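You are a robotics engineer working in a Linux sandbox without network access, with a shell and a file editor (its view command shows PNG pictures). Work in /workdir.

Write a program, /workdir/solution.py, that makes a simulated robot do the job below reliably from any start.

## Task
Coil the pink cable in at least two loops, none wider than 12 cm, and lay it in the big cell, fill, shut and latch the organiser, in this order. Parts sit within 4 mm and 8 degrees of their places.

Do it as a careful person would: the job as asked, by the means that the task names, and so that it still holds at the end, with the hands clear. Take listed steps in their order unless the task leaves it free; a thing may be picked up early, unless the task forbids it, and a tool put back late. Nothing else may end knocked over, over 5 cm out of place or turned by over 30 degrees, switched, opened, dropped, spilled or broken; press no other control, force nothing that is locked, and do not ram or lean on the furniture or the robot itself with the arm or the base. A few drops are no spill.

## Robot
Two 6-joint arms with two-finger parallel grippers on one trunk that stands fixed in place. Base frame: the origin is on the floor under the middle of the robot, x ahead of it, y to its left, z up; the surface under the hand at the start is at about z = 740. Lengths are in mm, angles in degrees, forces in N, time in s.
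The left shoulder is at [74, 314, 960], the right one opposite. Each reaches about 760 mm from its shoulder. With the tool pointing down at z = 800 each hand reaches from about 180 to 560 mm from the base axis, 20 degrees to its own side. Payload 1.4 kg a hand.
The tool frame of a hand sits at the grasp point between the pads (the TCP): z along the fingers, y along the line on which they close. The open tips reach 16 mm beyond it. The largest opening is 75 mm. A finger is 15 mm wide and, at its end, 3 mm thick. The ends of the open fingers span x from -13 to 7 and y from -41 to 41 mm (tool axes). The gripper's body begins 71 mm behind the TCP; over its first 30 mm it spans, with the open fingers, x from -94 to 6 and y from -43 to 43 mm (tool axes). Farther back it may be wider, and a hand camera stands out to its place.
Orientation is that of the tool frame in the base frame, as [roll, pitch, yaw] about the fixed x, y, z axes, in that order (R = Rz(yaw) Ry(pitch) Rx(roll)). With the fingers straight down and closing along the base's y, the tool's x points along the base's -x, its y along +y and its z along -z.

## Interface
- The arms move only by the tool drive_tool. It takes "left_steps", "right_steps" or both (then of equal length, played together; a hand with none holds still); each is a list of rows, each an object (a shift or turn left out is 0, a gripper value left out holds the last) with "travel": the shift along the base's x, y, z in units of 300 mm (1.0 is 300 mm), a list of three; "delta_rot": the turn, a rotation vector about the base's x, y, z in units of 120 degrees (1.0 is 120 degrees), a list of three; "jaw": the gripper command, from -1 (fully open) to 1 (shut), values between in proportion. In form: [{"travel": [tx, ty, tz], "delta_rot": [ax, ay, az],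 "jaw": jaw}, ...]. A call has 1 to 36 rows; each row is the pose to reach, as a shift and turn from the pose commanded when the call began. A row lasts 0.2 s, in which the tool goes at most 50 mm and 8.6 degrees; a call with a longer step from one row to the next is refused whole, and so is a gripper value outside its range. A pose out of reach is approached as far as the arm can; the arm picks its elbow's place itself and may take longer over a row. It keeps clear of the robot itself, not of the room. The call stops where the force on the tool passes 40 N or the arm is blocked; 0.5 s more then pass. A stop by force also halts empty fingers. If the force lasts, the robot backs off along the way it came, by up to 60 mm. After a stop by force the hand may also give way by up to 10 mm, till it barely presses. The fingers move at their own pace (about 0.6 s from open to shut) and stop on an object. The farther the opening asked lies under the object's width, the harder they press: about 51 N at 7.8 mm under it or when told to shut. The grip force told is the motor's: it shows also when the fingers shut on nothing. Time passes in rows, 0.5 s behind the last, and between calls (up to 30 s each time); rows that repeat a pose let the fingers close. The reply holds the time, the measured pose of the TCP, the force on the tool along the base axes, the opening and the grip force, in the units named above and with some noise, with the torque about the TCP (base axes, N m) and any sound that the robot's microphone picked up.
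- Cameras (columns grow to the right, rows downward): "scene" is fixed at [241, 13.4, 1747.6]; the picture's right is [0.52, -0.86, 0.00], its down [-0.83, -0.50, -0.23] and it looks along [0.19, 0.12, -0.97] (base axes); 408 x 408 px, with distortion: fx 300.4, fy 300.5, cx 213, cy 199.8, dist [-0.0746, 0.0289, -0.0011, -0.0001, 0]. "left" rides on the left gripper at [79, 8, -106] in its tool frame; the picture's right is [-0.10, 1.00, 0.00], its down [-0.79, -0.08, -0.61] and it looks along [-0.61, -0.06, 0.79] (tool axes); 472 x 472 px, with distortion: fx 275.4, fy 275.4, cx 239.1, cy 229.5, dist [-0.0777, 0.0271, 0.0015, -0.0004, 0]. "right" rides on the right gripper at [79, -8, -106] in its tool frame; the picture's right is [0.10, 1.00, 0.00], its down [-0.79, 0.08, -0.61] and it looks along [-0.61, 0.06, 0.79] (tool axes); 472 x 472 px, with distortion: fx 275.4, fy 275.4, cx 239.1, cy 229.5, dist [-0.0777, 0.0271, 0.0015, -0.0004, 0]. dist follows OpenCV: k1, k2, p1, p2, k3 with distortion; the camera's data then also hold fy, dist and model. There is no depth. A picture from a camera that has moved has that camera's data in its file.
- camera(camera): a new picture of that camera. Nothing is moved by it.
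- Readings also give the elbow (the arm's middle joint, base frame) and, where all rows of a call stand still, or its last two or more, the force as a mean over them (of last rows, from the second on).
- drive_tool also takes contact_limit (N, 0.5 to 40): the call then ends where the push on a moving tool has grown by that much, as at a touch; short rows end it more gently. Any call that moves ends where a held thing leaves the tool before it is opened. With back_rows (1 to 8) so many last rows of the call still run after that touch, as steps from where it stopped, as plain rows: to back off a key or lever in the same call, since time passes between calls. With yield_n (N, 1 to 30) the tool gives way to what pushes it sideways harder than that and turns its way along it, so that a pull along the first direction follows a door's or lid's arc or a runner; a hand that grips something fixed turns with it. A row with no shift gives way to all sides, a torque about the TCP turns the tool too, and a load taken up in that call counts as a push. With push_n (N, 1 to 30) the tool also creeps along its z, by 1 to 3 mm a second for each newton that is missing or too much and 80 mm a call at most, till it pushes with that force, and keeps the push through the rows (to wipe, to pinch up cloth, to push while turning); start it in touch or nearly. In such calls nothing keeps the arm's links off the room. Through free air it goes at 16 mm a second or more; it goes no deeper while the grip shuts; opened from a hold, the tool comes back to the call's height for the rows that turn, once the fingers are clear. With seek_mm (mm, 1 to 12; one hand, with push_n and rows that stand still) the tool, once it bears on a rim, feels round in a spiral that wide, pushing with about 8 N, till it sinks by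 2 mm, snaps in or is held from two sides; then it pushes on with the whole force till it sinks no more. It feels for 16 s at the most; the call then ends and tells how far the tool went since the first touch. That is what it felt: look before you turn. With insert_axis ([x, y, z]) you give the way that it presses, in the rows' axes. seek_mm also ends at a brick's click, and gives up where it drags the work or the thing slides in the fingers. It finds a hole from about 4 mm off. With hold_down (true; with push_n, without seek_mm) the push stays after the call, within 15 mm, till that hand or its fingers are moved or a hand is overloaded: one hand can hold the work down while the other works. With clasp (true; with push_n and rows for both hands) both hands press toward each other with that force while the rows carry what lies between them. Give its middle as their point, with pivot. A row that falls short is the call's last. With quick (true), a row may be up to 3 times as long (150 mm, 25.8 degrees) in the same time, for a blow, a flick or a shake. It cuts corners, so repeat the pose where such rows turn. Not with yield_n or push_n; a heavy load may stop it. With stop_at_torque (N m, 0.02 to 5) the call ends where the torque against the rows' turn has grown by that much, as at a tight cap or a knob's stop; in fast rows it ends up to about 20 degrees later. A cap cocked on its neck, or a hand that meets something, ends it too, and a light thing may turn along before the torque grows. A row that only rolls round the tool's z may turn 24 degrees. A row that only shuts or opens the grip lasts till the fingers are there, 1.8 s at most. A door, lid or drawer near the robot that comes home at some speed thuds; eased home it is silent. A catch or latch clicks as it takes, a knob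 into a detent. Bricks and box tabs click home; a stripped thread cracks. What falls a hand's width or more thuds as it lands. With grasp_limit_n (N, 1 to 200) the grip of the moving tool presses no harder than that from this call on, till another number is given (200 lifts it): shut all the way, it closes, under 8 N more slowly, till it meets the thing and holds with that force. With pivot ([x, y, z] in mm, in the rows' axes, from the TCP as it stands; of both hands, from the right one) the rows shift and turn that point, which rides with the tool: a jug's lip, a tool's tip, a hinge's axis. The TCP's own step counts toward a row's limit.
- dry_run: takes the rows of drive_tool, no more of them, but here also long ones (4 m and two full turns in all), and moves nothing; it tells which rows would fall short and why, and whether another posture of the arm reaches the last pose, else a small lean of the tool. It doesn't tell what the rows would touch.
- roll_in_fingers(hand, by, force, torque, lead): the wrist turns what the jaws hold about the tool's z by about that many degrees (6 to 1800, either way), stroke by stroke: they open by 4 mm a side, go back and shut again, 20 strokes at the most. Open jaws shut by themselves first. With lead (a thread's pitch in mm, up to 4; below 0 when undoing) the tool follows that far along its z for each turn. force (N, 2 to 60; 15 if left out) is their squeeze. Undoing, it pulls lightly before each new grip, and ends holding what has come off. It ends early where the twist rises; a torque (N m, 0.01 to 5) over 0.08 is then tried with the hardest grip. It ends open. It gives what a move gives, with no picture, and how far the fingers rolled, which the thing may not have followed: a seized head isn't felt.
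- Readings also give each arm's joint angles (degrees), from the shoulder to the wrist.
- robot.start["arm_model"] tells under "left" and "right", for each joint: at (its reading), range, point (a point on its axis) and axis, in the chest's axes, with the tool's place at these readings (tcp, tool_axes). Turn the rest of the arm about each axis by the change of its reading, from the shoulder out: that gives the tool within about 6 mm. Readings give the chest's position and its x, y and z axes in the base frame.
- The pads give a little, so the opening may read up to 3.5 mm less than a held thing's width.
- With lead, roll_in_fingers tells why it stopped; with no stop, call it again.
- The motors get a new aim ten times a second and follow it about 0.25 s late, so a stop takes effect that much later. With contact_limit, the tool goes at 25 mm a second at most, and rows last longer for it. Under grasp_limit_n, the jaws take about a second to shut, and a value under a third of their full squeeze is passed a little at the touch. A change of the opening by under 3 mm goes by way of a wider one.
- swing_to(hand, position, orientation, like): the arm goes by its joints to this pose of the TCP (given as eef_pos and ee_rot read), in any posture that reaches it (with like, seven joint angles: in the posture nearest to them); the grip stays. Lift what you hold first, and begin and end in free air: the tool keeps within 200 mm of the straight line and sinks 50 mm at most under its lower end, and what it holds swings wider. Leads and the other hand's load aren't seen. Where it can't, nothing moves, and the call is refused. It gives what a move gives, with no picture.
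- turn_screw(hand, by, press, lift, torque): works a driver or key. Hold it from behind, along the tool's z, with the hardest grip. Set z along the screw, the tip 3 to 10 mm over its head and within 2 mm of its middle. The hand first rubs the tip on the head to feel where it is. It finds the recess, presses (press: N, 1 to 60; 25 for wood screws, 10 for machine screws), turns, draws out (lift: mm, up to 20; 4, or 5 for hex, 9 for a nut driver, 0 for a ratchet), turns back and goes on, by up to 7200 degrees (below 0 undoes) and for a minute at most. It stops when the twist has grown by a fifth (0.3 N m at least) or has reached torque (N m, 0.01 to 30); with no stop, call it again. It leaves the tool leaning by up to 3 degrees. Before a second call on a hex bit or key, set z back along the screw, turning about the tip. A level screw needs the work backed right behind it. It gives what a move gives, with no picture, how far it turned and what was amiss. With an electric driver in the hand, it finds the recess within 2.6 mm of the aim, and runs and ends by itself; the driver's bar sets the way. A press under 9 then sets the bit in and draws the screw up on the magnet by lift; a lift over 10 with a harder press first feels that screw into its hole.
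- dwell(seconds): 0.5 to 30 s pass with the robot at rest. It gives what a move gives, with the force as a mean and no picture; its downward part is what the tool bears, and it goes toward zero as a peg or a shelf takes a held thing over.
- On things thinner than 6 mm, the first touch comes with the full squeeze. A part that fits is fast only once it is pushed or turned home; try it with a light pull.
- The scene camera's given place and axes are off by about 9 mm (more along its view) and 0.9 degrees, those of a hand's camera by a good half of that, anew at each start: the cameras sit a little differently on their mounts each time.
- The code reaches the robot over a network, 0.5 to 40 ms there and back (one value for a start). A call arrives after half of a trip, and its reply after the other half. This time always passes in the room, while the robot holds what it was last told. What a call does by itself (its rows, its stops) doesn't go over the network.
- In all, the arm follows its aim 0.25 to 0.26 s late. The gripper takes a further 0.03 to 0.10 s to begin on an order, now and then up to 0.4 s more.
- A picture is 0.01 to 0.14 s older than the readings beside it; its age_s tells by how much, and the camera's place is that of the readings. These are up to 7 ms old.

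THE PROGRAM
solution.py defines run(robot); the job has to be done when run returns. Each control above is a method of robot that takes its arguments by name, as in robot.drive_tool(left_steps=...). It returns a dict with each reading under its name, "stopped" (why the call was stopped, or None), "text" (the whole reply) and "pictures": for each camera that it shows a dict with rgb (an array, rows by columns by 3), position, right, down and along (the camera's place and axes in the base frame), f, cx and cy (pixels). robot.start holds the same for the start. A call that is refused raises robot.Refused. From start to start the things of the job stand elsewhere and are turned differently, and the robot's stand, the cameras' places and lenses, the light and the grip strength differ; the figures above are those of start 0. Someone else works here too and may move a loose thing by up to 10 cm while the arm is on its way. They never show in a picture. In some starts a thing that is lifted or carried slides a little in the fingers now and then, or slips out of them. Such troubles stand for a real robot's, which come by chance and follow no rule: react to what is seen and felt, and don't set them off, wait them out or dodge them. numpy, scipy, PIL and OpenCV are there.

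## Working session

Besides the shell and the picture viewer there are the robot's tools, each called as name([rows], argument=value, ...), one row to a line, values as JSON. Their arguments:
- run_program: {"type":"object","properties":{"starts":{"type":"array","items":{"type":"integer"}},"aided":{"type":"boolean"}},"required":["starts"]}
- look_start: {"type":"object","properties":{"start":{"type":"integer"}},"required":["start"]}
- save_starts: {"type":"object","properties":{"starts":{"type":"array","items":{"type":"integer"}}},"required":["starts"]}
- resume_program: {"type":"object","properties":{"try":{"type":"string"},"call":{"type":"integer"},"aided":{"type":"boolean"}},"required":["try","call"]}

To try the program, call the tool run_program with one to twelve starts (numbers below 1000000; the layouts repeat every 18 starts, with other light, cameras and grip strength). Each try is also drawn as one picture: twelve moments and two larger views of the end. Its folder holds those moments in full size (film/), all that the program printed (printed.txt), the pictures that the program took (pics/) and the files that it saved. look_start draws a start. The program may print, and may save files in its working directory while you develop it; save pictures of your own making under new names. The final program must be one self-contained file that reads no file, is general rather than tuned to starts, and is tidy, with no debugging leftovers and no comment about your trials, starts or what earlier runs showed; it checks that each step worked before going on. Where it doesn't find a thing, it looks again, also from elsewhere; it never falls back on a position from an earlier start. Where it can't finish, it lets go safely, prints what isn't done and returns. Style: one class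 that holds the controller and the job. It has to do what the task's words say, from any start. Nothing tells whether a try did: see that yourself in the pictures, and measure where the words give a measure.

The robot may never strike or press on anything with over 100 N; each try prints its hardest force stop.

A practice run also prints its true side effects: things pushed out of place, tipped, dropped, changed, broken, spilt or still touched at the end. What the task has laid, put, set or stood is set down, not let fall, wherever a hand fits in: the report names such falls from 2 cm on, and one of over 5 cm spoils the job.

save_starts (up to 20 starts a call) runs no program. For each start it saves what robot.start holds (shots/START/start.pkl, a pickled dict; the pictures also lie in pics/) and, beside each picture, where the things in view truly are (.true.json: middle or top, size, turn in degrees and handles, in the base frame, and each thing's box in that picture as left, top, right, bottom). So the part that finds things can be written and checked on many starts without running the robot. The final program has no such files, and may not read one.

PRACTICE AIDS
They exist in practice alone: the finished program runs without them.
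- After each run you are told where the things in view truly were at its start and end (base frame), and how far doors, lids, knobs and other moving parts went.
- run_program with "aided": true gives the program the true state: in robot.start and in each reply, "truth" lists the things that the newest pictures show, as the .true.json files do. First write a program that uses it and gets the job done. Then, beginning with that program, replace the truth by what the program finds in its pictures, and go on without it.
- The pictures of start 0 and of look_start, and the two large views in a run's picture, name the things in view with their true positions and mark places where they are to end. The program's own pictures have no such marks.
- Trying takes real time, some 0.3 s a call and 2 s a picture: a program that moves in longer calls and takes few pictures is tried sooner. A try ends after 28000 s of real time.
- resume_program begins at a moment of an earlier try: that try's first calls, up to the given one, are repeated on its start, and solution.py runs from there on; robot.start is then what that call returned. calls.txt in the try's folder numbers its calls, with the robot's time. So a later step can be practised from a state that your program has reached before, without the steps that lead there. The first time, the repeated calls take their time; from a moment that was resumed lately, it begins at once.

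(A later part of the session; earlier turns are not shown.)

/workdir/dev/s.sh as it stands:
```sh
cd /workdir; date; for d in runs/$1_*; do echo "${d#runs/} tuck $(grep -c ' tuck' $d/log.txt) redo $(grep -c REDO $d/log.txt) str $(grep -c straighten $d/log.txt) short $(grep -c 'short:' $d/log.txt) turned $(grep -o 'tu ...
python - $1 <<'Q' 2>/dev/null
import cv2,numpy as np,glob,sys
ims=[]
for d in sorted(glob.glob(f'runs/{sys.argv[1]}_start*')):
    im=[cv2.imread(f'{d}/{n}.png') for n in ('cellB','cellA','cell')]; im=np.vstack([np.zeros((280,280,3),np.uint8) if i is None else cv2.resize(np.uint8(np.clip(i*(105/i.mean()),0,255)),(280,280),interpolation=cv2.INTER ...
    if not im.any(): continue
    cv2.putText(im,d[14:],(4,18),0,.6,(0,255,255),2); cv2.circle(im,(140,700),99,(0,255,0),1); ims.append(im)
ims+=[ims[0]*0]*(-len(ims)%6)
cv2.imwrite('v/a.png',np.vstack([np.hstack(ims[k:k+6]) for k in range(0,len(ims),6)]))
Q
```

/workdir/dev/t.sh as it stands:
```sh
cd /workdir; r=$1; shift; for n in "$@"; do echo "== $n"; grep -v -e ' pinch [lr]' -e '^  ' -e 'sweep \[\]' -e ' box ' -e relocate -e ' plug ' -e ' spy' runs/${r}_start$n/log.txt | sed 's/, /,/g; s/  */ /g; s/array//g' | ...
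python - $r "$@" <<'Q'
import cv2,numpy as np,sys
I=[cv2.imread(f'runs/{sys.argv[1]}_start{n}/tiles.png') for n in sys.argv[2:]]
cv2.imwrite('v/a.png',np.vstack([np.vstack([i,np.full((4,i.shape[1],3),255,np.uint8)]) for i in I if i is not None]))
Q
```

run_program(starts=[67,56,62,57,23,27,28,32,36,40,47,53], aided=true)

```text
start 67: the program ran to its end; ended at 395 s after 287 calls; force stops 0; side effects: none; picture: runs/071_start67/film.png
truly, at the start (base frame, mm): pink cable middle [277.0, -136.0, 742.0]; big cell top [362.0, 90.0, 742.0], turned -100.0 degrees; guest cable organiser middle [366.0, 123.0, 753.0], turned -100.0 degrees; strapped white cable middle [410.0, 183.0, 752.0], turned -100.0 degrees; strapped white cable middle [439.0, 412.0, 750.0], turned 117.0 degrees; small pink plug middle [364.0, -117.0, 743.0], turned -127.0 degrees; wide pink plug middle [401.0, -70.0, 744.0], turned -127.0 degrees; organiser lid middle [497.0, 101.0, 751.0], turned to 188.4 degrees (shut 0.0, open 200.0)
truly, at the end (base frame, mm): pink cable middle [348.0, 83.0, 750.0]; big cell top [364.0, 88.0, 742.0], turned -99.0 degrees; guest cable organiser middle [367.0, 121.0, 753.0], turned -99.0 degrees; strapped white cable middle [411.0, 181.0, 752.0], turned -99.0 degrees; strapped white cable middle [439.0, 412.0, 750.0], turned 117.0 degrees; wide pink plug middle [355.0, 44.0, 755.0], turned 139.0 degrees; small pink plug middle [385.0, 25.0, 745.0], turned -116.0 degrees; organiser lid middle [498.0, 100.0, 751.0], turned to 188.4 degrees (shut 0.0, open 200.0); left organiser latch middle [579.0, 144.0, 743.0], turned to 88.4 degrees (shut 0.0, open 110.0); leaflet middle [719.0, 193.0, 873.0], turned -75.0 degrees
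truly, parts that move: organiser lid turns from 0 (shut) to 200 (open) degrees: 188.4 at the start, 188.4 to 188.4 on the way, 188.4 at the end; right organiser latch turns from 0 (shut) to 110 (open) degrees: 88 at the start, 88 to 88.4 on the way, 88.4 at the end; left organiser latch turns from 0 (shut) to 110 (open) degrees: 88 at the start, 88 to 88.4 on the way, 88.4 at the end

start 56: the program ran to its end; ended at 365 s after 271 calls; force stops 0; side effects: none; picture: runs/071_start56/film.png
truly, at the start (base frame, mm): pink cable middle [352.0, -336.0, 742.0]; big cell top [382.0, 11.0, 742.0], turned -81.0 degrees; guest cable organiser middle [375.0, 43.0, 753.0], turned -81.0 degrees; strapped white cable middle [397.0, 115.0, 752.0], turned -81.0 degrees; strapped white cable middle [335.0, 274.0, 750.0], turned -89.0 degrees; organiser lid middle [505.0, 65.0, 751.0], turned to 188.4 degrees (shut 0.0, open 200.0); wide pink plug middle [490.0, -249.0, 744.0], turned -68.0 degrees; small pink plug middle [512.0, -305.0, 743.0], turned -68.0 degrees
truly, at the end (base frame, mm): pink cable middle [384.0, 18.0, 748.0]; big cell top [384.0, 16.0, 742.0], turned -80.0 degrees; guest cable organiser middle [377.0, 49.0, 753.0], turned -80.0 degrees; strapped white cable middle [397.0, 120.0, 752.0], turned -80.0 degrees; strapped white cable middle [335.0, 274.0, 750.0], turned -89.0 degrees; small pink plug middle [426.0, -8.0, 749.0], turned -114.0 degrees; wide pink plug middle [371.0, -25.0, 749.0], turned 143.0 degrees; organiser lid middle [507.0, 73.0, 751.0], turned to 188.4 degrees (shut 0.0, open 200.0); leaflet middle [712.0, -4.0, 873.0], turned -104.0 degrees
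truly, parts that move: organiser lid turns from 0 (shut) to 200 (open) degrees: 188.4 at the start, 188.4 to 188.4 on the way, 188.4 at the end; left organiser latch turns from 0 (shut) to 110 (open) degrees: 88 at the start, 88 to 88.4 on the way, 88.4 at the end; right organiser latch turns from 0 (shut) to 110 (open) degrees: 88 at the start, 88 to 88.4 on the way, 88.4 at the end

start 62: the program ran to its end; ended at 410 s after 301 calls; force stops 0; side effects: none; picture: runs/071_start62/film.png
truly, at the start (base frame, mm): pink cable middle [297.0, -239.0, 742.0]; big cell top [295.0, -10.0, 742.0], turned -89.0 degrees; guest cable organiser middle [293.0, 23.0, 753.0], turned -89.0 degrees; strapped white cable middle [325.0, 91.0, 752.0], turned -89.0 degrees; strapped white cable middle [456.0, 313.0, 750.0], turned -127.0 degrees; wide pink plug middle [427.0, -209.0, 744.0], turned -94.0 degrees; small pink plug middle [423.0, -269.0, 743.0], turned -94.0 degrees; organiser lid middle [425.0, 25.0, 751.0], turned to 188.4 degrees (shut 0.0, open 200.0); leaflet middle [688.0, 47.0, 873.0], turned -91.0 degrees
truly, at the end (base frame, mm): pink cable middle [316.0, -17.0, 748.0]; big cell top [312.0, -13.0, 742.0], turned -87.0 degrees; guest cable organiser middle [308.0, 20.0, 753.0], turned -87.0 degrees; strapped white cable middle [339.0, 86.0, 752.0], turned -88.0 degrees; strapped white cable middle [456.0, 313.0, 750.0], turned -127.0 degrees; wide pink plug middle [297.0, -56.0, 752.0], turned 110.0 degrees; small pink plug middle [358.0, -62.0, 745.0], turned -95.0 degrees; organiser lid middle [440.0, 27.0, 751.0], turned to 188.4 degrees (shut 0.0, open 200.0); leaflet middle [688.0, 47.0, 873.0], turned -91.0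 degrees
truly, parts that move: organiser lid turns from 0 (shut) to 200 (open) degrees: 188.4 at the start, 184.3 to 189.8 on the way, 188.4 at the end; left organiser latch turns from 0 (shut) to 110 (open) degrees: 88 at the start, 88 to 88.4 on the way, 88.4 at the end; right organiser latch turns from 0 (shut) to 110 (open) degrees: 88 at the start, 88 to 88.4 on the way, 88.4 at the end

start 57: the program ran to its end; ended at 432 s after 311 calls; force stops 0; side effects: none; picture: runs/071_start57/film.png
truly, at the start (base frame, mm): pink cable middle [344.0, -246.0, 742.0]; big cell top [265.0, 21.0, 742.0], turned -114.0 degrees; guest cable organiser middle [277.0, 52.0, 753.0], turned -114.0 degrees; strapped white cable middle [335.0, 100.0, 752.0], turned -114.0 degrees; strapped white cable middle [334.0, 297.0, 750.0], turned -69.0 degrees; organiser lid middle [398.0, -2.0, 751.0], turned to 188.4 degrees (shut 0.0, open 200.0); wide pink plug middle [473.0, -145.0, 744.0], turned -63.0 degrees; small pink plug middle [500.0, -199.0, 743.0], turned -63.0 degrees; leaflet middle [677.0, 85.0, 873.0], turned -100.0 degrees
truly, at the end (base frame, mm): pink cable middle [319.0, -1.0, 748.0]; big cell top [317.0, -3.0, 742.0], turned -112.0 degrees; guest cable organiser middle [328.0, 29.0, 753.0], turned -112.0 degrees; strapped white cable middle [384.0, 78.0, 752.0], turned -112.0 degrees; strapped white cable middle [334.0, 297.0, 750.0], turned -69.0 degrees; small pink plug middle [337.0, -27.0, 748.0], turned -112.0 degrees; wide pink plug middle [337.0, -59.0, 753.0], turned 178.0 degrees; organiser lid middle [451.0, -20.0, 751.0], turned to 188.4 degrees (shut 0.0, open 200.0); leaflet middle [677.0, 85.0, 873.0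], turned -100.0 degrees
truly, parts that move: organiser lid turns from 0 (shut) to 200 (open) degrees: 188.4 at the start, 186.2 to 188.7 on the way, 188.4 at the end; left organiser latch turns from 0 (shut) to 110 (open) degrees: 88 at the start, 88 to 88.4 on the way, 88.4 at the end; right organiser latch turns from 0 (shut) to 110 (open) degrees: 88 at the start, 88 to 88.6 on the way, 88.6 at the end

start 23: the program ran to its end; ended at 451 s after 331 calls; force stops 0; side effects: none; picture: runs/071_start23/film.png
truly, at the start (base frame, mm): pink cable middle [343.0, -236.0, 742.0]; big cell top [258.0, -6.0, 742.0], turned -67.0 degrees; guest cable organiser middle [243.0, 24.0, 753.0], turned -67.0 degrees; strapped white cable middle [248.0, 99.0, 752.0], turned -67.0 degrees; strapped white cable middle [244.0, 220.0, 750.0], turned -149.0 degrees; organiser lid middle [365.0, 75.0, 751.0], turned to 188.4 degrees (shut 0.0, open 200.0); small pink plug middle [509.0, -220.0, 743.0], turned -103.0 degrees; wide pink plug middle [523.0, -162.0, 744.0], turned -103.0 degrees
truly, at the end (base frame, mm): pink cable middle [319.0, -10.0, 749.0]; big cell top [330.0, -2.0, 742.0], turned -66.0 degrees; guest cable organiser middle [315.0, 28.0, 753.0], turned -66.0 degrees; strapped white cable middle [319.0, 102.0, 752.0], turned -66.0 degrees; strapped white cable middle [244.0, 220.0, 750.0], turned -149.0 degrees; small pink plug middle [386.0, -10.0, 745.0], turned -67.0 degrees; wide pink plug middle [344.0, -50.0, 754.0], turned 147.0 degrees; organiser lid middle [436.0, 81.0, 751.0], turned to 188.4 degrees (shut 0.0, open 200.0); leaflet middle [679.0, 81.0, 873.0], turned -93.0 degrees
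truly, parts that move: organiser lid turns from 0 (shut) to 200 (open) degrees: 188.4 at the start, 186.7 to 188.4 on the way, 188.4 at the end; left organiser latch turns from 0 (shut) to 110 (open) degrees: 88 at the start, 88 to 88.4 on the way, 88.4 at the end; right organiser latch turns from 0 (shut) to 110 (open) degrees: 88 at the start, 88 to 88.4 on the way, 88.4 at the end

start 27: the program ran to its end; ended at 541 s after 464 calls; force stops 1, the hardest at 40 N; side effects: guest lead is still touched; picture: runs/071_start27/film.png
truly, at the start (base frame, mm): pink cable middle [312.0, -261.0, 742.0]; big cell top [240.0, 100.0, 742.0], turned -124.0 degrees; guest cable organiser middle [258.0, 129.0, 753.0], turned -124.0 degrees; strapped white cable middle [323.0, 166.0, 752.0], turned -124.0 degrees; strapped white cable middle [354.0, 325.0, 750.0], turned 33.0 degrees; organiser lid middle [367.0, 55.0, 751.0], turned to 188.4 degrees (shut 0.0, open 200.0); wide pink plug middle [452.0, -177.0, 744.0], turned -70.0 degrees; small pink plug middle [472.0, -233.0, 743.0], turned -70.0 degrees; leaflet middle [689.0, 101.0, 873.0], turned -90.0 degrees
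truly, at the end (base frame, mm): pink cable middle [272.0, 23.0, 764.0]; big cell top [291.0, 105.0, 742.0], turned -121.0 degrees; guest cable organiser middle [307.0, 134.0, 753.0], turned -121.0 degrees; strapped white cable middle [370.0, 174.0, 752.0], turned -120.0 degrees; strapped white cable middle [354.0, 325.0, 750.0], turned 33.0 degrees; small pink plug middle [327.0, 66.0, 750.0], turned -53.0 degrees; organiser lid middle [420.0, 67.0, 751.0], turned to 188.4 degrees (shut 0.0, open 200.0); left organiser latch middle [512.0, 78.0, 743.0], turned to 88.7 degrees (shut 0.0, open 110.0); wide pink plug middle [160.0, -107.0, 748.0], turned 130.0 degrees; leaflet middle [689.0, 101.0, 873.0], turned -90.0 degrees
truly, parts that move: organiser lid turns from 0 (shut) to 200 (open) degrees: 188.4 at the start, 186.2 to 189.3 on the way, 188.4 at the end; right organiser latch turns from 0 (shut) to 110 (open) degrees: 88 at the start, 88 to 88.8 on the way, 88.8 at the end; left organiser latch turns from 0 (shut) to 110 (open) degrees: 88 at the start, 88 to 88.7 on the way, 88.7 at the end
EXC

start 28: the program ran to its end; ended at 415 s after 316 calls; force stops 0; side effects: none; picture: runs/071_start28/film.png
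truly, at the start (base frame, mm): pink cable middle [365.0, -256.0, 742.0]; big cell top [355.0, 145.0, 742.0], turned -67.0 degrees; guest cable organiser middle [340.0, 175.0, 753.0], turned -67.0 degrees; strapped white cable middle [345.0, 250.0, 752.0], turned -67.0 degrees; strapped white cable middle [280.0, 367.0, 750.0], turned 134.0 degrees; organiser lid middle [462.0, 226.0, 751.0], turned to 188.4 degrees (shut 0.0, open 200.0); wide pink plug middle [511.0, -184.0, 744.0], turned -74.0 degrees; small pink plug middle [527.0, -242.0, 743.0], turned -75.0 degrees
truly, at the end (base frame, mm): pink cable middle [347.0, 139.0, 748.0]; big cell top [356.0, 145.0, 742.0], turned -70.0 degrees; guest cable organiser middle [343.0, 175.0, 753.0], turned -70.0 degrees; strapped white cable middle [353.0, 249.0, 752.0], turned -70.0 degrees; strapped white cable middle [280.0, 367.0, 750.0], turned 134.0 degrees; wide pink plug middle [358.0, 99.0, 752.0], turned -63.0 degrees; small pink plug middle [407.0, 100.0, 747.0], turned -78.0 degrees; organiser lid middle [468.0, 220.0, 751.0], turned to 188.4 degrees (shut 0.0, open 200.0); leaflet middle [793.0, 175.0, 873.0], turned -88.0 degrees
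truly, parts that move: organiser lid turns from 0 (shut) to 200 (open) degrees: 188.4 at the start, 187 to 189.3 on the way, 188.4 at the end; left organiser latch turns from 0 (shut) to 110 (open) degrees: 88 at the start, 88 to 88.3 on the way, 88.3 at the end; right organiser latch turns from 0 (shut) to 110 (open) degrees: 88 at the start, 88 to 88.4 on the way, 88.4 at the end

start 32: the program ran to its end; ended at 550 s after 334 calls; force stops 0; side effects: guest box lid is still touched; guest lead is still touched; picture: runs/071_start32/film.png
truly, at the start (base frame, mm): pink cable middle [286.0, -313.0, 742.0]; big cell top [257.0, -89.0, 742.0], turned -94.0 degrees; guest cable organiser middle [257.0, -56.0, 753.0], turned -94.0 degrees; strapped white cable middle [295.0, 8.0, 752.0], turned -94.0 degrees; strapped white cable middle [378.0, 288.0, 750.0], turned 118.0 degrees; small pink plug middle [384.0, -303.0, 743.0], turned -87.0 degrees; wide pink plug middle [380.0, -243.0, 744.0], turned -87.0 degrees; organiser lid middle [389.0, -65.0, 751.0], turned to 188.4 degrees (shut 0.0, open 200.0); leaflet middle [657.0, -172.0, 873.0], turned -100.0 degrees
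truly, at the end (base frame, mm): pink cable middle [316.0, -120.0, 758.0]; big cell top [256.0, -104.0, 742.0], turned -108.0 degrees; guest cable organiser middle [265.0, -71.0, 753.0], turned -108.0 degrees; strapped white cable middle [316.0, -17.0, 752.0], turned -106.0 degrees; strapped white cable middle [378.0, 288.0, 750.0], turned 118.0 degrees; small pink plug middle [291.0, -150.0, 749.0], turned -121.0 degrees; organiser lid middle [391.0, -112.0, 751.0], turned to 188.4 degrees (shut 0.0, open 200.0); right organiser latch middle [443.0, -188.0, 743.0], turned to 88.4 degrees (shut 0.0, open 110.0); leaflet middle [657.0, -172.0, 873.0], turned -100.0 degrees
truly, parts that move: organiser lid turns from 0 (shut) to 200 (open) degrees: 188.4 at the start, 187.9 to 190.8 on the way, 188.4 at the end; left organiser latch turns from 0 (shut) to 110 (open) degrees: 88 at the start, 88 to 88.3 on the way, 88.3 at the end; right organiser latch turns from 0 (shut) to 110 (open) degrees: 88 at the start, 88 to 88.4 on the way, 88.4 at the end
EXC

start 36: the program ran to its end; ended at 544 s after 458 calls; force stops 0; side effects: guest lead is still touched; picture: runs/071_start36/film.png
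truly, at the start (base frame, mm): pink cable middle [443.0, -170.0, 742.0]; big cell top [400.0, 95.0, 742.0], turned -81.0 degrees; guest cable organiser middle [393.0, 128.0, 753.0], turned -81.0 degrees; strapped white cable middle [416.0, 199.0, 752.0], turned -81.0 degrees; strapped white cable middle [454.0, 375.0, 750.0], turned -124.0 degrees; organiser lid middle [524.0, 148.0, 751.0], turned to 188.4 degrees (shut 0.0, open 200.0); wide pink plug middle [600.0, -126.0, 744.0], turned -85.0 degrees; small pink plug middle [605.0, -185.0, 743.0], turned -85.0 degrees
truly, at the end (base frame, mm): pink cable middle [394.0, 78.0, 755.0]; big cell top [409.0, 101.0, 742.0], turned -80.0 degrees; guest cable organiser middle [401.0, 133.0, 753.0], turned -80.0 degrees; strapped white cable middle [420.0, 203.0, 752.0], turned -80.0 degrees; strapped white cable middle [454.0, 375.0, 750.0], turned -124.0 degrees; small pink plug middle [458.0, 127.0, 745.0], turned -8.0 degrees; wide pink plug middle [326.0, 96.0, 748.0], turned 71.0 degrees; organiser lid middle [531.0, 157.0, 751.0], turned to 188.4 degrees (shut 0.0, open 200.0); right organiser latch middle [613.0, 115.0, 743.0], turned to 88.7 degrees (shut 0.0, open 110.0); leaflet middle [792.0, 130.0, 873.0], turned -85.0 degrees
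truly, parts that move: organiser lid turns from 0 (shut) to 200 (open) degrees: 188.4 at the start, 188.4 to 188.4 on the way, 188.4 at the end; left organiser latch turns from 0 (shut) to 110 (open) degrees: 88 at the start, 88 to 88.4 on the way, 88.4 at the end; right organiser latch turns from 0 (shut) to 110 (open) degrees: 88 at the start, 88 to 88.7 on the way, 88.7 at the end
EXC

start 40: the program ran to its end; ended at 516 s after 460 calls; force stops 0; side effects: guest lead is still touched; picture: runs/071_start40/film.png
truly, at the start (base frame, mm): pink cable middle [302.0, -409.0, 742.0]; big cell top [332.0, -38.0, 742.0], turned -90.0 degrees; guest cable organiser middle [330.0, -5.0, 753.0], turned -90.0 degrees; strapped white cable middle [363.0, 62.0, 752.0], turned -90.0 degrees; strapped white cable middle [431.0, 209.0, 750.0], turned 94.0 degrees; organiser lid middle [462.0, -4.0, 751.0], turned to 188.4 degrees (shut 0.0, open 200.0); wide pink plug middle [448.0, -336.0, 744.0], turned -74.0 degrees; small pink plug middle [464.0, -394.0, 743.0], turned -74.0 degrees; leaflet middle [710.0, -20.0, 873.0], turned -85.0 degrees
truly, at the end (base frame, mm): pink cable middle [334.0, -117.0, 758.0]; big cell top [332.0, -39.0, 742.0], turned -90.0 degrees; guest cable organiser middle [330.0, -5.0, 753.0], turned -90.0 degrees; strapped white cable middle [363.0, 62.0, 752.0], turned -90.0 degrees; strapped white cable middle [431.0, 209.0, 750.0], turned 94.0 degrees; small pink plug middle [378.0, -72.0, 748.0], turned -109.0 degrees; wide pink plug middle [287.0, -345.0, 749.0], turned 114.0 degrees; organiser lid middle [462.0, -5.0, 751.0], turned to 188.4 degrees (shut 0.0, open 200.0); right organiser latch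 middle [536.0, -60.0, 743.0], turned to 88.6 degrees (shut 0.0, open 110.0); leaflet middle [710.0, -20.0, 873.0], turned -85.0 degrees
truly, parts that move: organiser lid turns from 0 (shut) to 200 (open) degrees: 188.4 at the start, 188.4 to 188.4 on the way, 188.4 at the end; left organiser latch turns from 0 (shut) to 110 (open) degrees: 88 at the start, 88 to 88.5 on the way, 88.5 at the end; right organiser latch turns from 0 (shut) to 110 (open) degrees: 88 at the start, 88 to 88.6 on the way, 88.6 at the end
EXC

start 47: the program ran to its end; ended at 540 s after 481 calls; force stops 0; side effects: guest lead is still touched; picture: runs/071_start47/film.png
truly, at the start (base frame, mm): pink cable middle [318.0, -271.0, 742.0]; big cell top [419.0, -26.0, 742.0], turned -69.0 degrees; guest cable organiser middle [405.0, 4.0, 753.0], turned -69.0 degrees; strapped white cable middle [413.0, 79.0, 752.0], turned -69.0 degrees; strapped white cable middle [382.0, 204.0, 750.0], turned -165.0 degrees; wide pink plug middle [417.0, -241.0, 744.0], turned -120.0 degrees; small pink plug middle [387.0, -293.0, 743.0], turned -120.0 degrees; organiser lid middle [529.0, 51.0, 751.0], turned to 188.4 degrees (shut 0.0, open 200.0); leaflet middle [721.0, -126.0, 873.0], turned -91.0 degrees
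truly, at the end (base frame, mm): pink cable middle [401.0, -71.0, 760.0]; big cell top [408.0, -25.0, 742.0], turned -69.0 degrees; guest cable organiser middle [394.0, 6.0, 753.0], turned -69.0 degrees; strapped white cable middle [402.0, 80.0, 752.0], turned -69.0 degrees; strapped white cable middle [382.0, 204.0, 750.0], turned -165.0 degrees; small pink plug middle [443.0, 26.0, 747.0], turned -12.0 degrees; organiser lid middle [518.0, 53.0, 751.0], turned to 188.4 degrees (shut 0.0, open 200.0); wide pink plug middle [411.0, -258.0, 744.0], turned -121.0 degrees; leaflet middle [728.0, -126.0, 873.0], turned -91.0 degrees
truly, parts that move: organiser lid turns from 0 (shut) to 200 (open) degrees: 188.4 at the start, 186.9 to 189.9 on the way, 188.4 at the end; left organiser latch turns from 0 (shut) to 110 (open) degrees: 88 at the start, 88 to 88.5 on the way, 88.5 at the end; right organiser latch turns from 0 (shut) to 110 (open) degrees: 88 at the start, 88 to 88.5 on the way, 88.5 at the end
EXC

start 53: the program ran to its end; ended at 350 s after 280 calls; force stops 0; side effects: guest lead is still touched; picture: runs/071_start53/film.png
truly, at the start (base frame, mm): pink cable middle [342.0, -210.0, 742.0]; big cell top [306.0, 34.0, 742.0], turned -86.0 degrees; guest cable organiser middle [302.0, 67.0, 753.0], turned -86.0 degrees; strapped white cable middle [331.0, 136.0, 752.0], turned -86.0 degrees; strapped white cable middle [389.0, 298.0, 750.0], turned 56.0 degrees; organiser lid middle [434.0, 76.0, 751.0], turned to 188.4 degrees (shut 0.0, open 200.0); small pink plug middle [478.0, -299.0, 743.0], turned -113.0 degrees; leaflet middle [694.0, -37.0, 873.0], turned -86.0 degrees
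truly, at the end (base frame, mm): pink cable middle [362.0, -63.0, 760.0]; guest cable organiser middle [302.0, 67.0, 753.0], turned -86.0 degrees; strapped white cable middle [331.0, 136.0, 752.0], turned -86.0 degrees; strapped white cable middle [389.0, 298.0, 750.0], turned 56.0 degrees; small pink plug middle [354.0, -233.0, 748.0], turned -48.0 degrees; organiser lid middle [434.0, 76.0, 751.0], turned to 188.4 degrees (shut 0.0, open 200.0); wide pink plug middle [481.0, -130.0, 746.0], turned -140.0 degrees; right organiser latch middle [511.0, 25.0, 743.0], turned to 88.4 degrees (shut 0.0, open 110.0); left organiser latch middle [504.0, 136.0, 743.0], turned to 88.4 degrees (shut 0.0, open 110.0); leaflet middle [694.0, -37.0, 873.0], turned -86.0 degrees
truly, parts that move: organiser lid turns from 0 (shut) to 200 (open) degrees: 188.4 at the start, 188.4 to 188.4 on the way, 188.4 at the end; right organiser latch turns from 0 (shut) to 110 (open) degrees: 88 at the start, 88 to 88.4 on the way, 88.4 at the end; left organiser latch turns from 0 (shut) to 110 (open) degrees: 88 at the start, 88 to 88.4 on the way, 88.4 at the end
EXC
```

```bash
cd /workdir; sh dev/s.sh 071; cat v7/log1.txt v7/log2.txt | grep -v -e WARN -e '^$'
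```

```text
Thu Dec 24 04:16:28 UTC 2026
071_start23 tuck 0 redo 0 str 0 short 0 turned 258 304  450.6 450.6 COILED {}
071_start27 tuck 0 redo 0 str 3 short 3 turned 210 274   TimeoutError: time cap
071_start28 tuck 0 redo 0 str 0 short 1 turned 286 211  415.4 415.4 COILED {}
071_start32 tuck 0 redo 0 str 0 short 0 turned 262   TimeoutError: time cap
071_start36 tuck 0 redo 0 str 4 short 0 turned 114 333   TimeoutError: time cap
071_start40 tuck 0 redo 0 str 3 short 0 turned 418    the end of the pink cable could not be gripped
071_start47 tuck 0 redo 0 str 4 short 1 turned 171 239   TimeoutError: time cap
071_start53 tuck 0 redo 0 str 5 short 0 turned 73    the pink cable could not be laid in a loop
071_start56 tuck 0 redo 0 str 0 short 0 turned 261 258  364.9 364.9 COILED {}
071_start57 tuck 0 redo 0 str 1 short 0 turned 255 242  432.0 432.0 COILED {}
071_start62 tuck 1 redo 0 str 0 short 0 turned 246 262  409.8 409.8 COILED {}
071_start67 tuck 1 redo 0 str 1 short 0 turned 258 239  395.0 395.0 COILED {}
Bh median 5.2 5.3 7.0 4.4 6.9 3.3 7.0 2.8
Bh cost 5.22 in 33/40 low 33 | r [56. 61. 70.] w [101. 110. 123.] turn [1.44 1.61 1.71] pen 0.0 lim 0.0
    [4, 53, 32, 30, 18] [[21, -61, 222, 309], [78, -25, 168, 458], [39, -33, 97, 459], [-53, -57, 106, 509], [-2, -40, 30, 457], [-11, 6, 10, 506]]
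Ah median 6.8 9.1 2.0 8.1 4.5 0.9 3.8 1.3
Ah cost 1.79 in 38/40 low 38 | r [49. 55. 59.] w [ 91.  99. 106.] turn [1.39 1.47 1.55] pen 0.0 lim 0.0
    [32, 54, 39, 28, 15] [[24, -25, 231, 297], [5, -19, 167, 412], [-7, -59, 79, 396], [-67, 22, 70, 406], [-62, 17, 82, 439], [-20, 1, 10, 424]]
Bk median 4.2 7.6 7.8 5.2 4.3 3.5
Bk cost 4.12 in 39/40 low 39 | r [56. 63. 69.] w [105. 113. 125.] turn [1.3  1.42 1.51] pen 0.0 lim 0.0
    [-8, 55, 31, 36, 11] [[-7, -46, 220, 309], [82, 3, 204, 435], [23, 26, 92, 449], [-34, 23, 89, 499], [7, -70, 54, 513], [-25, -24, 10, 526]]
Ak median 5.0 4.2 3.1 5.0 5.1 7.1
Ak cost 5.83 in 35/40 low 34 | r [58. 61. 66.] w [107. 115. 124.] turn [1.03 1.16 1.27] pen 0.0 lim 0.2
    [26, 52, 30, 44, 21] [[-7, -67, 228, 270], [52, -61, 183, 363], [30, -37, 113, 378], [-7, -3, 112, 438], [-31, 17, 39, 434], [-37, 6, 12, 458]]
Ag median 6.0 5.3 4.4 3.5 4.1 3.9
Ag cost 5.31 in 36/40 low 35 | r [56. 62. 75.] w [100. 112. 123.] turn [1.12 1.24 1.34] pen 0.0 lim 0.0
    [27, 51, 27, 46, 22] [[11, -97, 249, 263], [37, -34, 191, 320], [38, -43, 82, 421], [-3, 35, 95, 439], [-31, 16, 19, 455], [-36, 0, 10, 453]]
```

View /workdir/v/a.png

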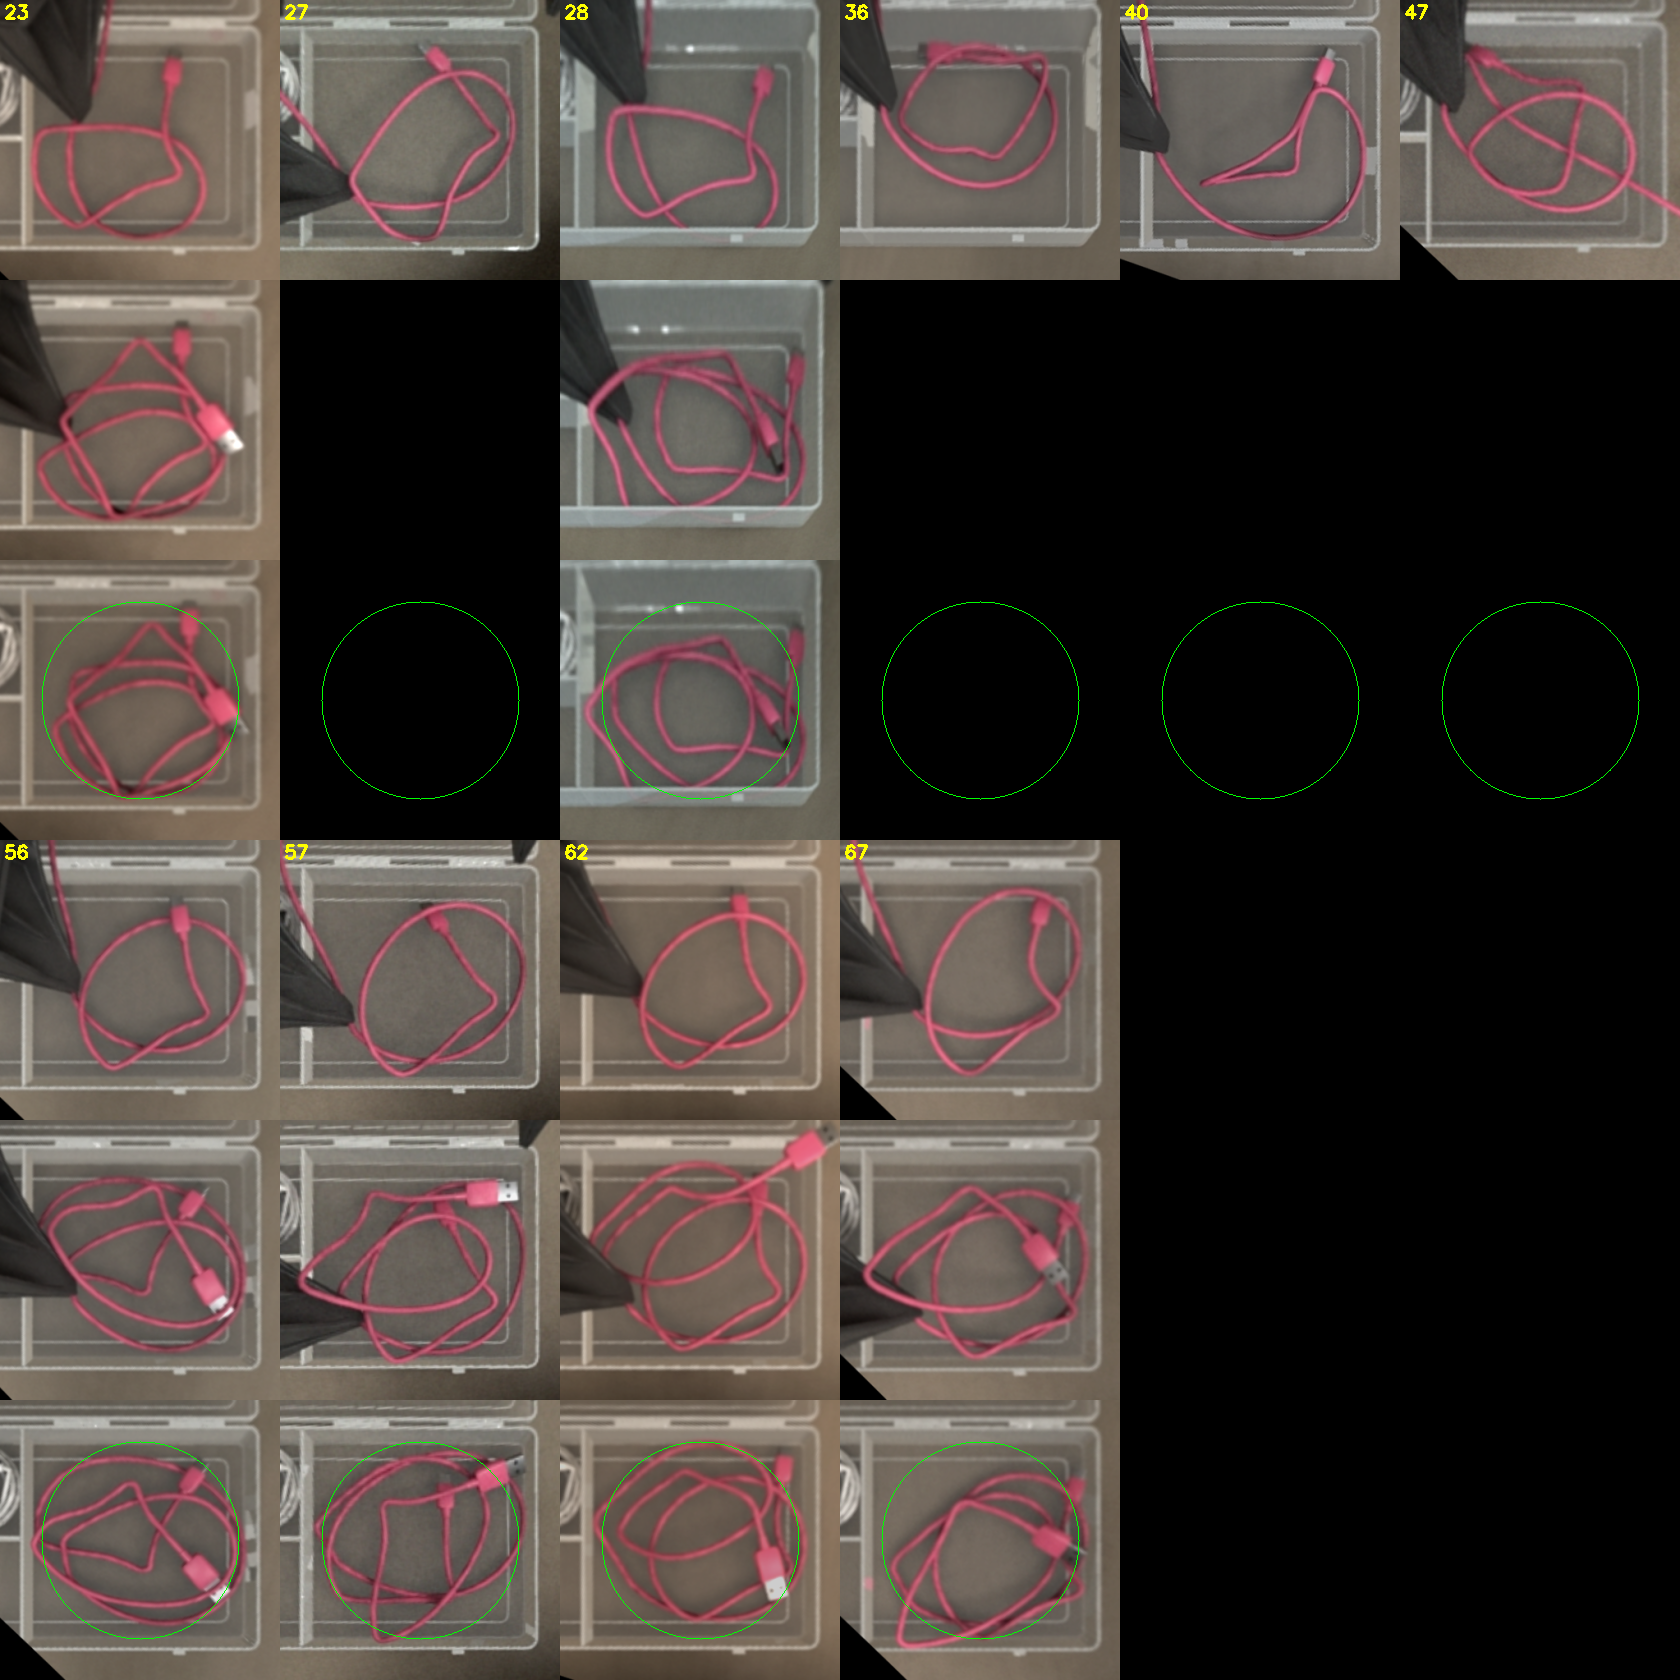

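```bash
cd /workdir; for n in 27 32 36 40 47 53; do echo "== $n"; sed -n '/STATE/,$p' runs/071_start$n/log.txt | grep -e tail -e taut -e 'turn round' -e stroke -e straighten -e short -e 'no anchor' -e laid | sed 's/, /,/g; s/  */ /g; s/array//g; s/\.[0-9]\{4,\}//g' | cut -c1-72 | head -24; done; cat dev/hooks.py
```

```text
== 27
207.5 tail 40 [ 47. -343.] -92 yaw -92 0 30 1.6 bend -86
213.2 taut 470 455
232.1 tail 104 [ -31. -320.] -37 yaw -37 0 30 1.6 bend 66
236.2 taut 459 465
254.8 tail 168 [ -26. -251.] -66 yaw -66 0 30 1.4 bend 41
259.4 taut 455 454
281.7 tail 72 [ 90. -230.] 30 yaw 30 0 30 1.6 bend 79
281.7 stroke 1 turned 210 can 361
283.4 turn round 363 225 193 48 30 116
302.8 tail 72 [ 69. -226.] 94 yaw -86 0 30 1.4 bend 62
302.8 stroke 1 turned 274 can 541
316.9 no anchor 0 37 19
325.1 laid None 161
342.2 tail 32 [ 165. -149.] -70 yaw 110 36 30 1.6 bend -58
346.6 taut 398 400
368.2 tail 104 [ 125. -210.] -114 yaw 66 0 30 1.9 bend 81
373.4 taut 392 393
394.0 tail 164 [ 111. -170.] -74 yaw 78 24 30 0.8 bend 64
399.0 taut 392 387
425.8 no tail
441.4 no tail
457.2 straighten None
470.7 short: 32 ['row 1 (right hand): the force on the tool passed its l
487.9 no tail
== 32
453.9 tail 40 [ 143. -233.] -55 yaw -55 0 30 1.4 bend -100
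458.8 taut 453 455
477.8 tail 104 [ -26. -298.] -31 yaw -31 -12 30 1.7 bend 52
483.1 taut 448 448
501.5 tail 168 [ -26. -246.] -67 yaw -67 0 30 1.0 bend 57
505.4 taut 447 443
527.6 tail 72 [ 55. -144.] 82 yaw -98 0 30 1.0 bend 60
527.6 stroke 1 turned 262 can 524
== 36
149.6 tail 40 [ 101. -282.] -34 yaw -34 24 30 0.7 bend -68
156.4 taut 468 459
175.4 tail 104 [ -27. -326.] -39 yaw -39 0 30 1.5 bend 55
179.8 taut 465 463
199.4 tail 168 [ -27. -260.] -69 yaw -69 0 30 1.8 bend 42
203.3 taut 463 460
209.4 turn round 290 184 191 19 27 114
231.5 tail 136 [ 43. -157.] -62 yaw -62 0 30 1.3 bend -41
231.5 stroke 1 turned 114 can 346
233.0 turn round 303 188 190 89 -62 113
254.9 tail 136 [ 73. -171.] 157 yaw -23 12 30 2.2 bend 61
254.9 stroke 1 turned 333 can 526
271.1 no anchor 4 30 18
278.9 laid -25.2 351
292.3 tail 40 [ 124. -131.] -96 yaw 84 24 30 0.4 bend -58
296.7 taut 382 396
319.6 no tail
334.2 no tail
348.8 straighten None
382.8 tail 104 [ 95. -192.] -84 yaw 96 0 30 2.0 bend 76
385.5 taut 353 377
405.9 no tail
418.6 no tail
438.7 straighten (46,0,46)
== 40
172.4 tail 40 [ 122. -295.] -54 yaw -54 0 30 1.0 bend -75
176.8 taut 458 455
195.7 tail 104 [ -30. -313.] -38 yaw -38 0 30 1.3 bend 53
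200.1 taut 452 453
218.9 tail 168 [ -23. -248.] -66 yaw -66 0 30 0.9 bend 43
222.8 taut 451 447
228.9 turn round 278 228 157 16 27 80
251.5 tail 136 [ 68. -223.] -125 yaw -118 -12 30 1.7 bend -28
251.5 stroke 1 turned 418 can 701
265.0 no anchor 4 30 18
269.5 laid None 155
285.8 tail 40 [ 161. -130.] -82 yaw 98 0 30 1.4 bend -65
291.0 taut 403 400
309.7 tail 104 [ 128. -221.] -114 yaw 66 0 30 1.3 bend 64
314.6 taut 397 398
337.9 no tail
353.9 no tail
369.9 straighten None
402.0 no tail
418.1 no tail
434.2 straighten None
467.1 no tail
483.1 no tail
498.9 straighten None
== 47
206.3 tail 40 [ 29. -208.] -68 yaw -68 0 30 0.9 bend -127
211.2 taut 456 455
229.9 tail 104 [ -28. -301.] -30 yaw -30 0 30 0.5 bend 34
234.8 taut 450 451
253.2 tail 168 [ -31. -251.] -65 yaw -65 0 30 1.4 bend 27
258.0 taut 452 445
264.2 turn round 279 241 148 19 27 71
288.5 no tail
303.0 no tail
317.6 straighten None
333.3 no tail
347.9 no tail
362.4 straighten None
378.0 no tail
392.5 no tail
407.1 straighten None
422.9 no tail
435.8 no tail
438.4 straighten None
445.6 short: 2 ['row 7 (row 7: the arm would meet the other arm; short b
473.2 tail 136 [197. -63.] -54 yaw -5 36 30 0.6 bend -25
473.2 stroke 1 turned 171 can 336
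474.7 turn round 299 185 176 97 -5 99
506.8 tail 136 [ 68. -250.] 35 yaw -117 -12 30 1.8 bend 34
== 53
145.1 tail 40 [ 120. -279.] -44 yaw -44 0 30 1.3 bend -73
148.8 taut 451 455
167.4 tail 104 [ -29. -308.] -35 yaw -35 0 30 1.5 bend 65
172.2 taut 446 446
190.6 tail 168 [ -29. -240.] -69 yaw -69 0 30 1.3 bend 41
195.2 taut 442 441
201.5 turn round 269 227 152 18 27 75
224.3 tail 136 [ 64. -214.] -131 yaw -103 -12 30 1.7 bend -29
224.3 stroke 1 turned 73 can 349
225.7 turn round 299 185 187 78 -103 110
240.9 no tail grip 137 [ 48.7 -180.9] 6 1.0
250.4 straighten (29,0,29)
261.6 no tail grip 137 [ 21.2 -204.5] 6 1.0
264.0 no tail grip 137 [ 20. -204.2] 6 1.0
273.2 straighten (10,0,10)
284.5 no tail grip 137 [ 13.9 -205.7] 6 1.0
286.9 no tail grip 137 [ 12.5 -205.4] 6 1.0
296.7 straighten (29,0,29)
308.0 no tail grip 137 [ 9.9 -205.8] 6 1.0
310.4 no tail grip 137 [ 11.5 -204. ] 7 1.0
320.8 straighten (56,0,56)
331.4 no tail grip 137 [ 13.7 -203.9] 6 1.0
333.9 no tail grip 137 [ 13.7 -204.7] 6 1.0
344.2 straighten (57,0,57)
import sys,re; sys.path.insert(0,'/workdir/dev')
from off import *
rows=[]
for d in sorted(glob.glob(f'/workdir/runs/{sys.argv[1]}_start*')):
    run=d.split('/')[-1]
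    try: s,_=load(run)
    except Exception: continue
    T=[float(l.split()[1]) for l in open(d+'/calls.txt') if l.split()[-1]=='camera']
    fs=[f for f in sorted(glob.glob(d+'/pics/*.png')) if not f.split('/')[-1].startswith('000')]
    row=[]
    for l in open(d+'/log.txt'):
        if 'AGAIN' in l: break
        w=l.split()
        if len(w)>2 and w[1]=='tail' and len(row)<8:
            t=float(w[0]); f=[f for a,f in zip(T,fs) if a<t and 'right' in f.split('/')[-1]][-1]
            v=fileview(f); s.camera=lambda v:(v['pos'],v['rot'])
            c=v['pos'][:2]+(v['rot']@[0,-.35,1])[:2]/-(v['rot']@[0,-.35,1])[2]*(v['pos'][2]-742)
            pl=s.plugs(v,c,130) or s.plugs(v,c,130,thinnest=2.6)
            if pl:
                p=min(pl,key=lambda p:np.linalg.norm(p[0]-c)); c=p[0]-35*heading(p[1])
            im=s.overhead(v,v['rgb'][...,::-1].copy(),c,95,743)[::-1,::-1]; im=np.uint8(np.clip(im*100/im[im>0].mean(),0,255)).copy()
            cv2.putText(im,f'{run[9:]}:{w[2]}',(2,12),0,.45,(0,255,255),1); row.append(im)
    if row: rows.append(np.hstack(row+[row[0]*0]*(8-len(row))))
cv2.imwrite('/workdir/v/a.png',np.vstack(rows))
```

```bash
cd /workdir; N=0 sh dev/t.sh 071 27 36 40 47 53 23 28 32 >/dev/null; python -c "
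import cv2; print(cv2.imread('v/a.png').shape)"
```

```text
(1792, 1920, 3)
```

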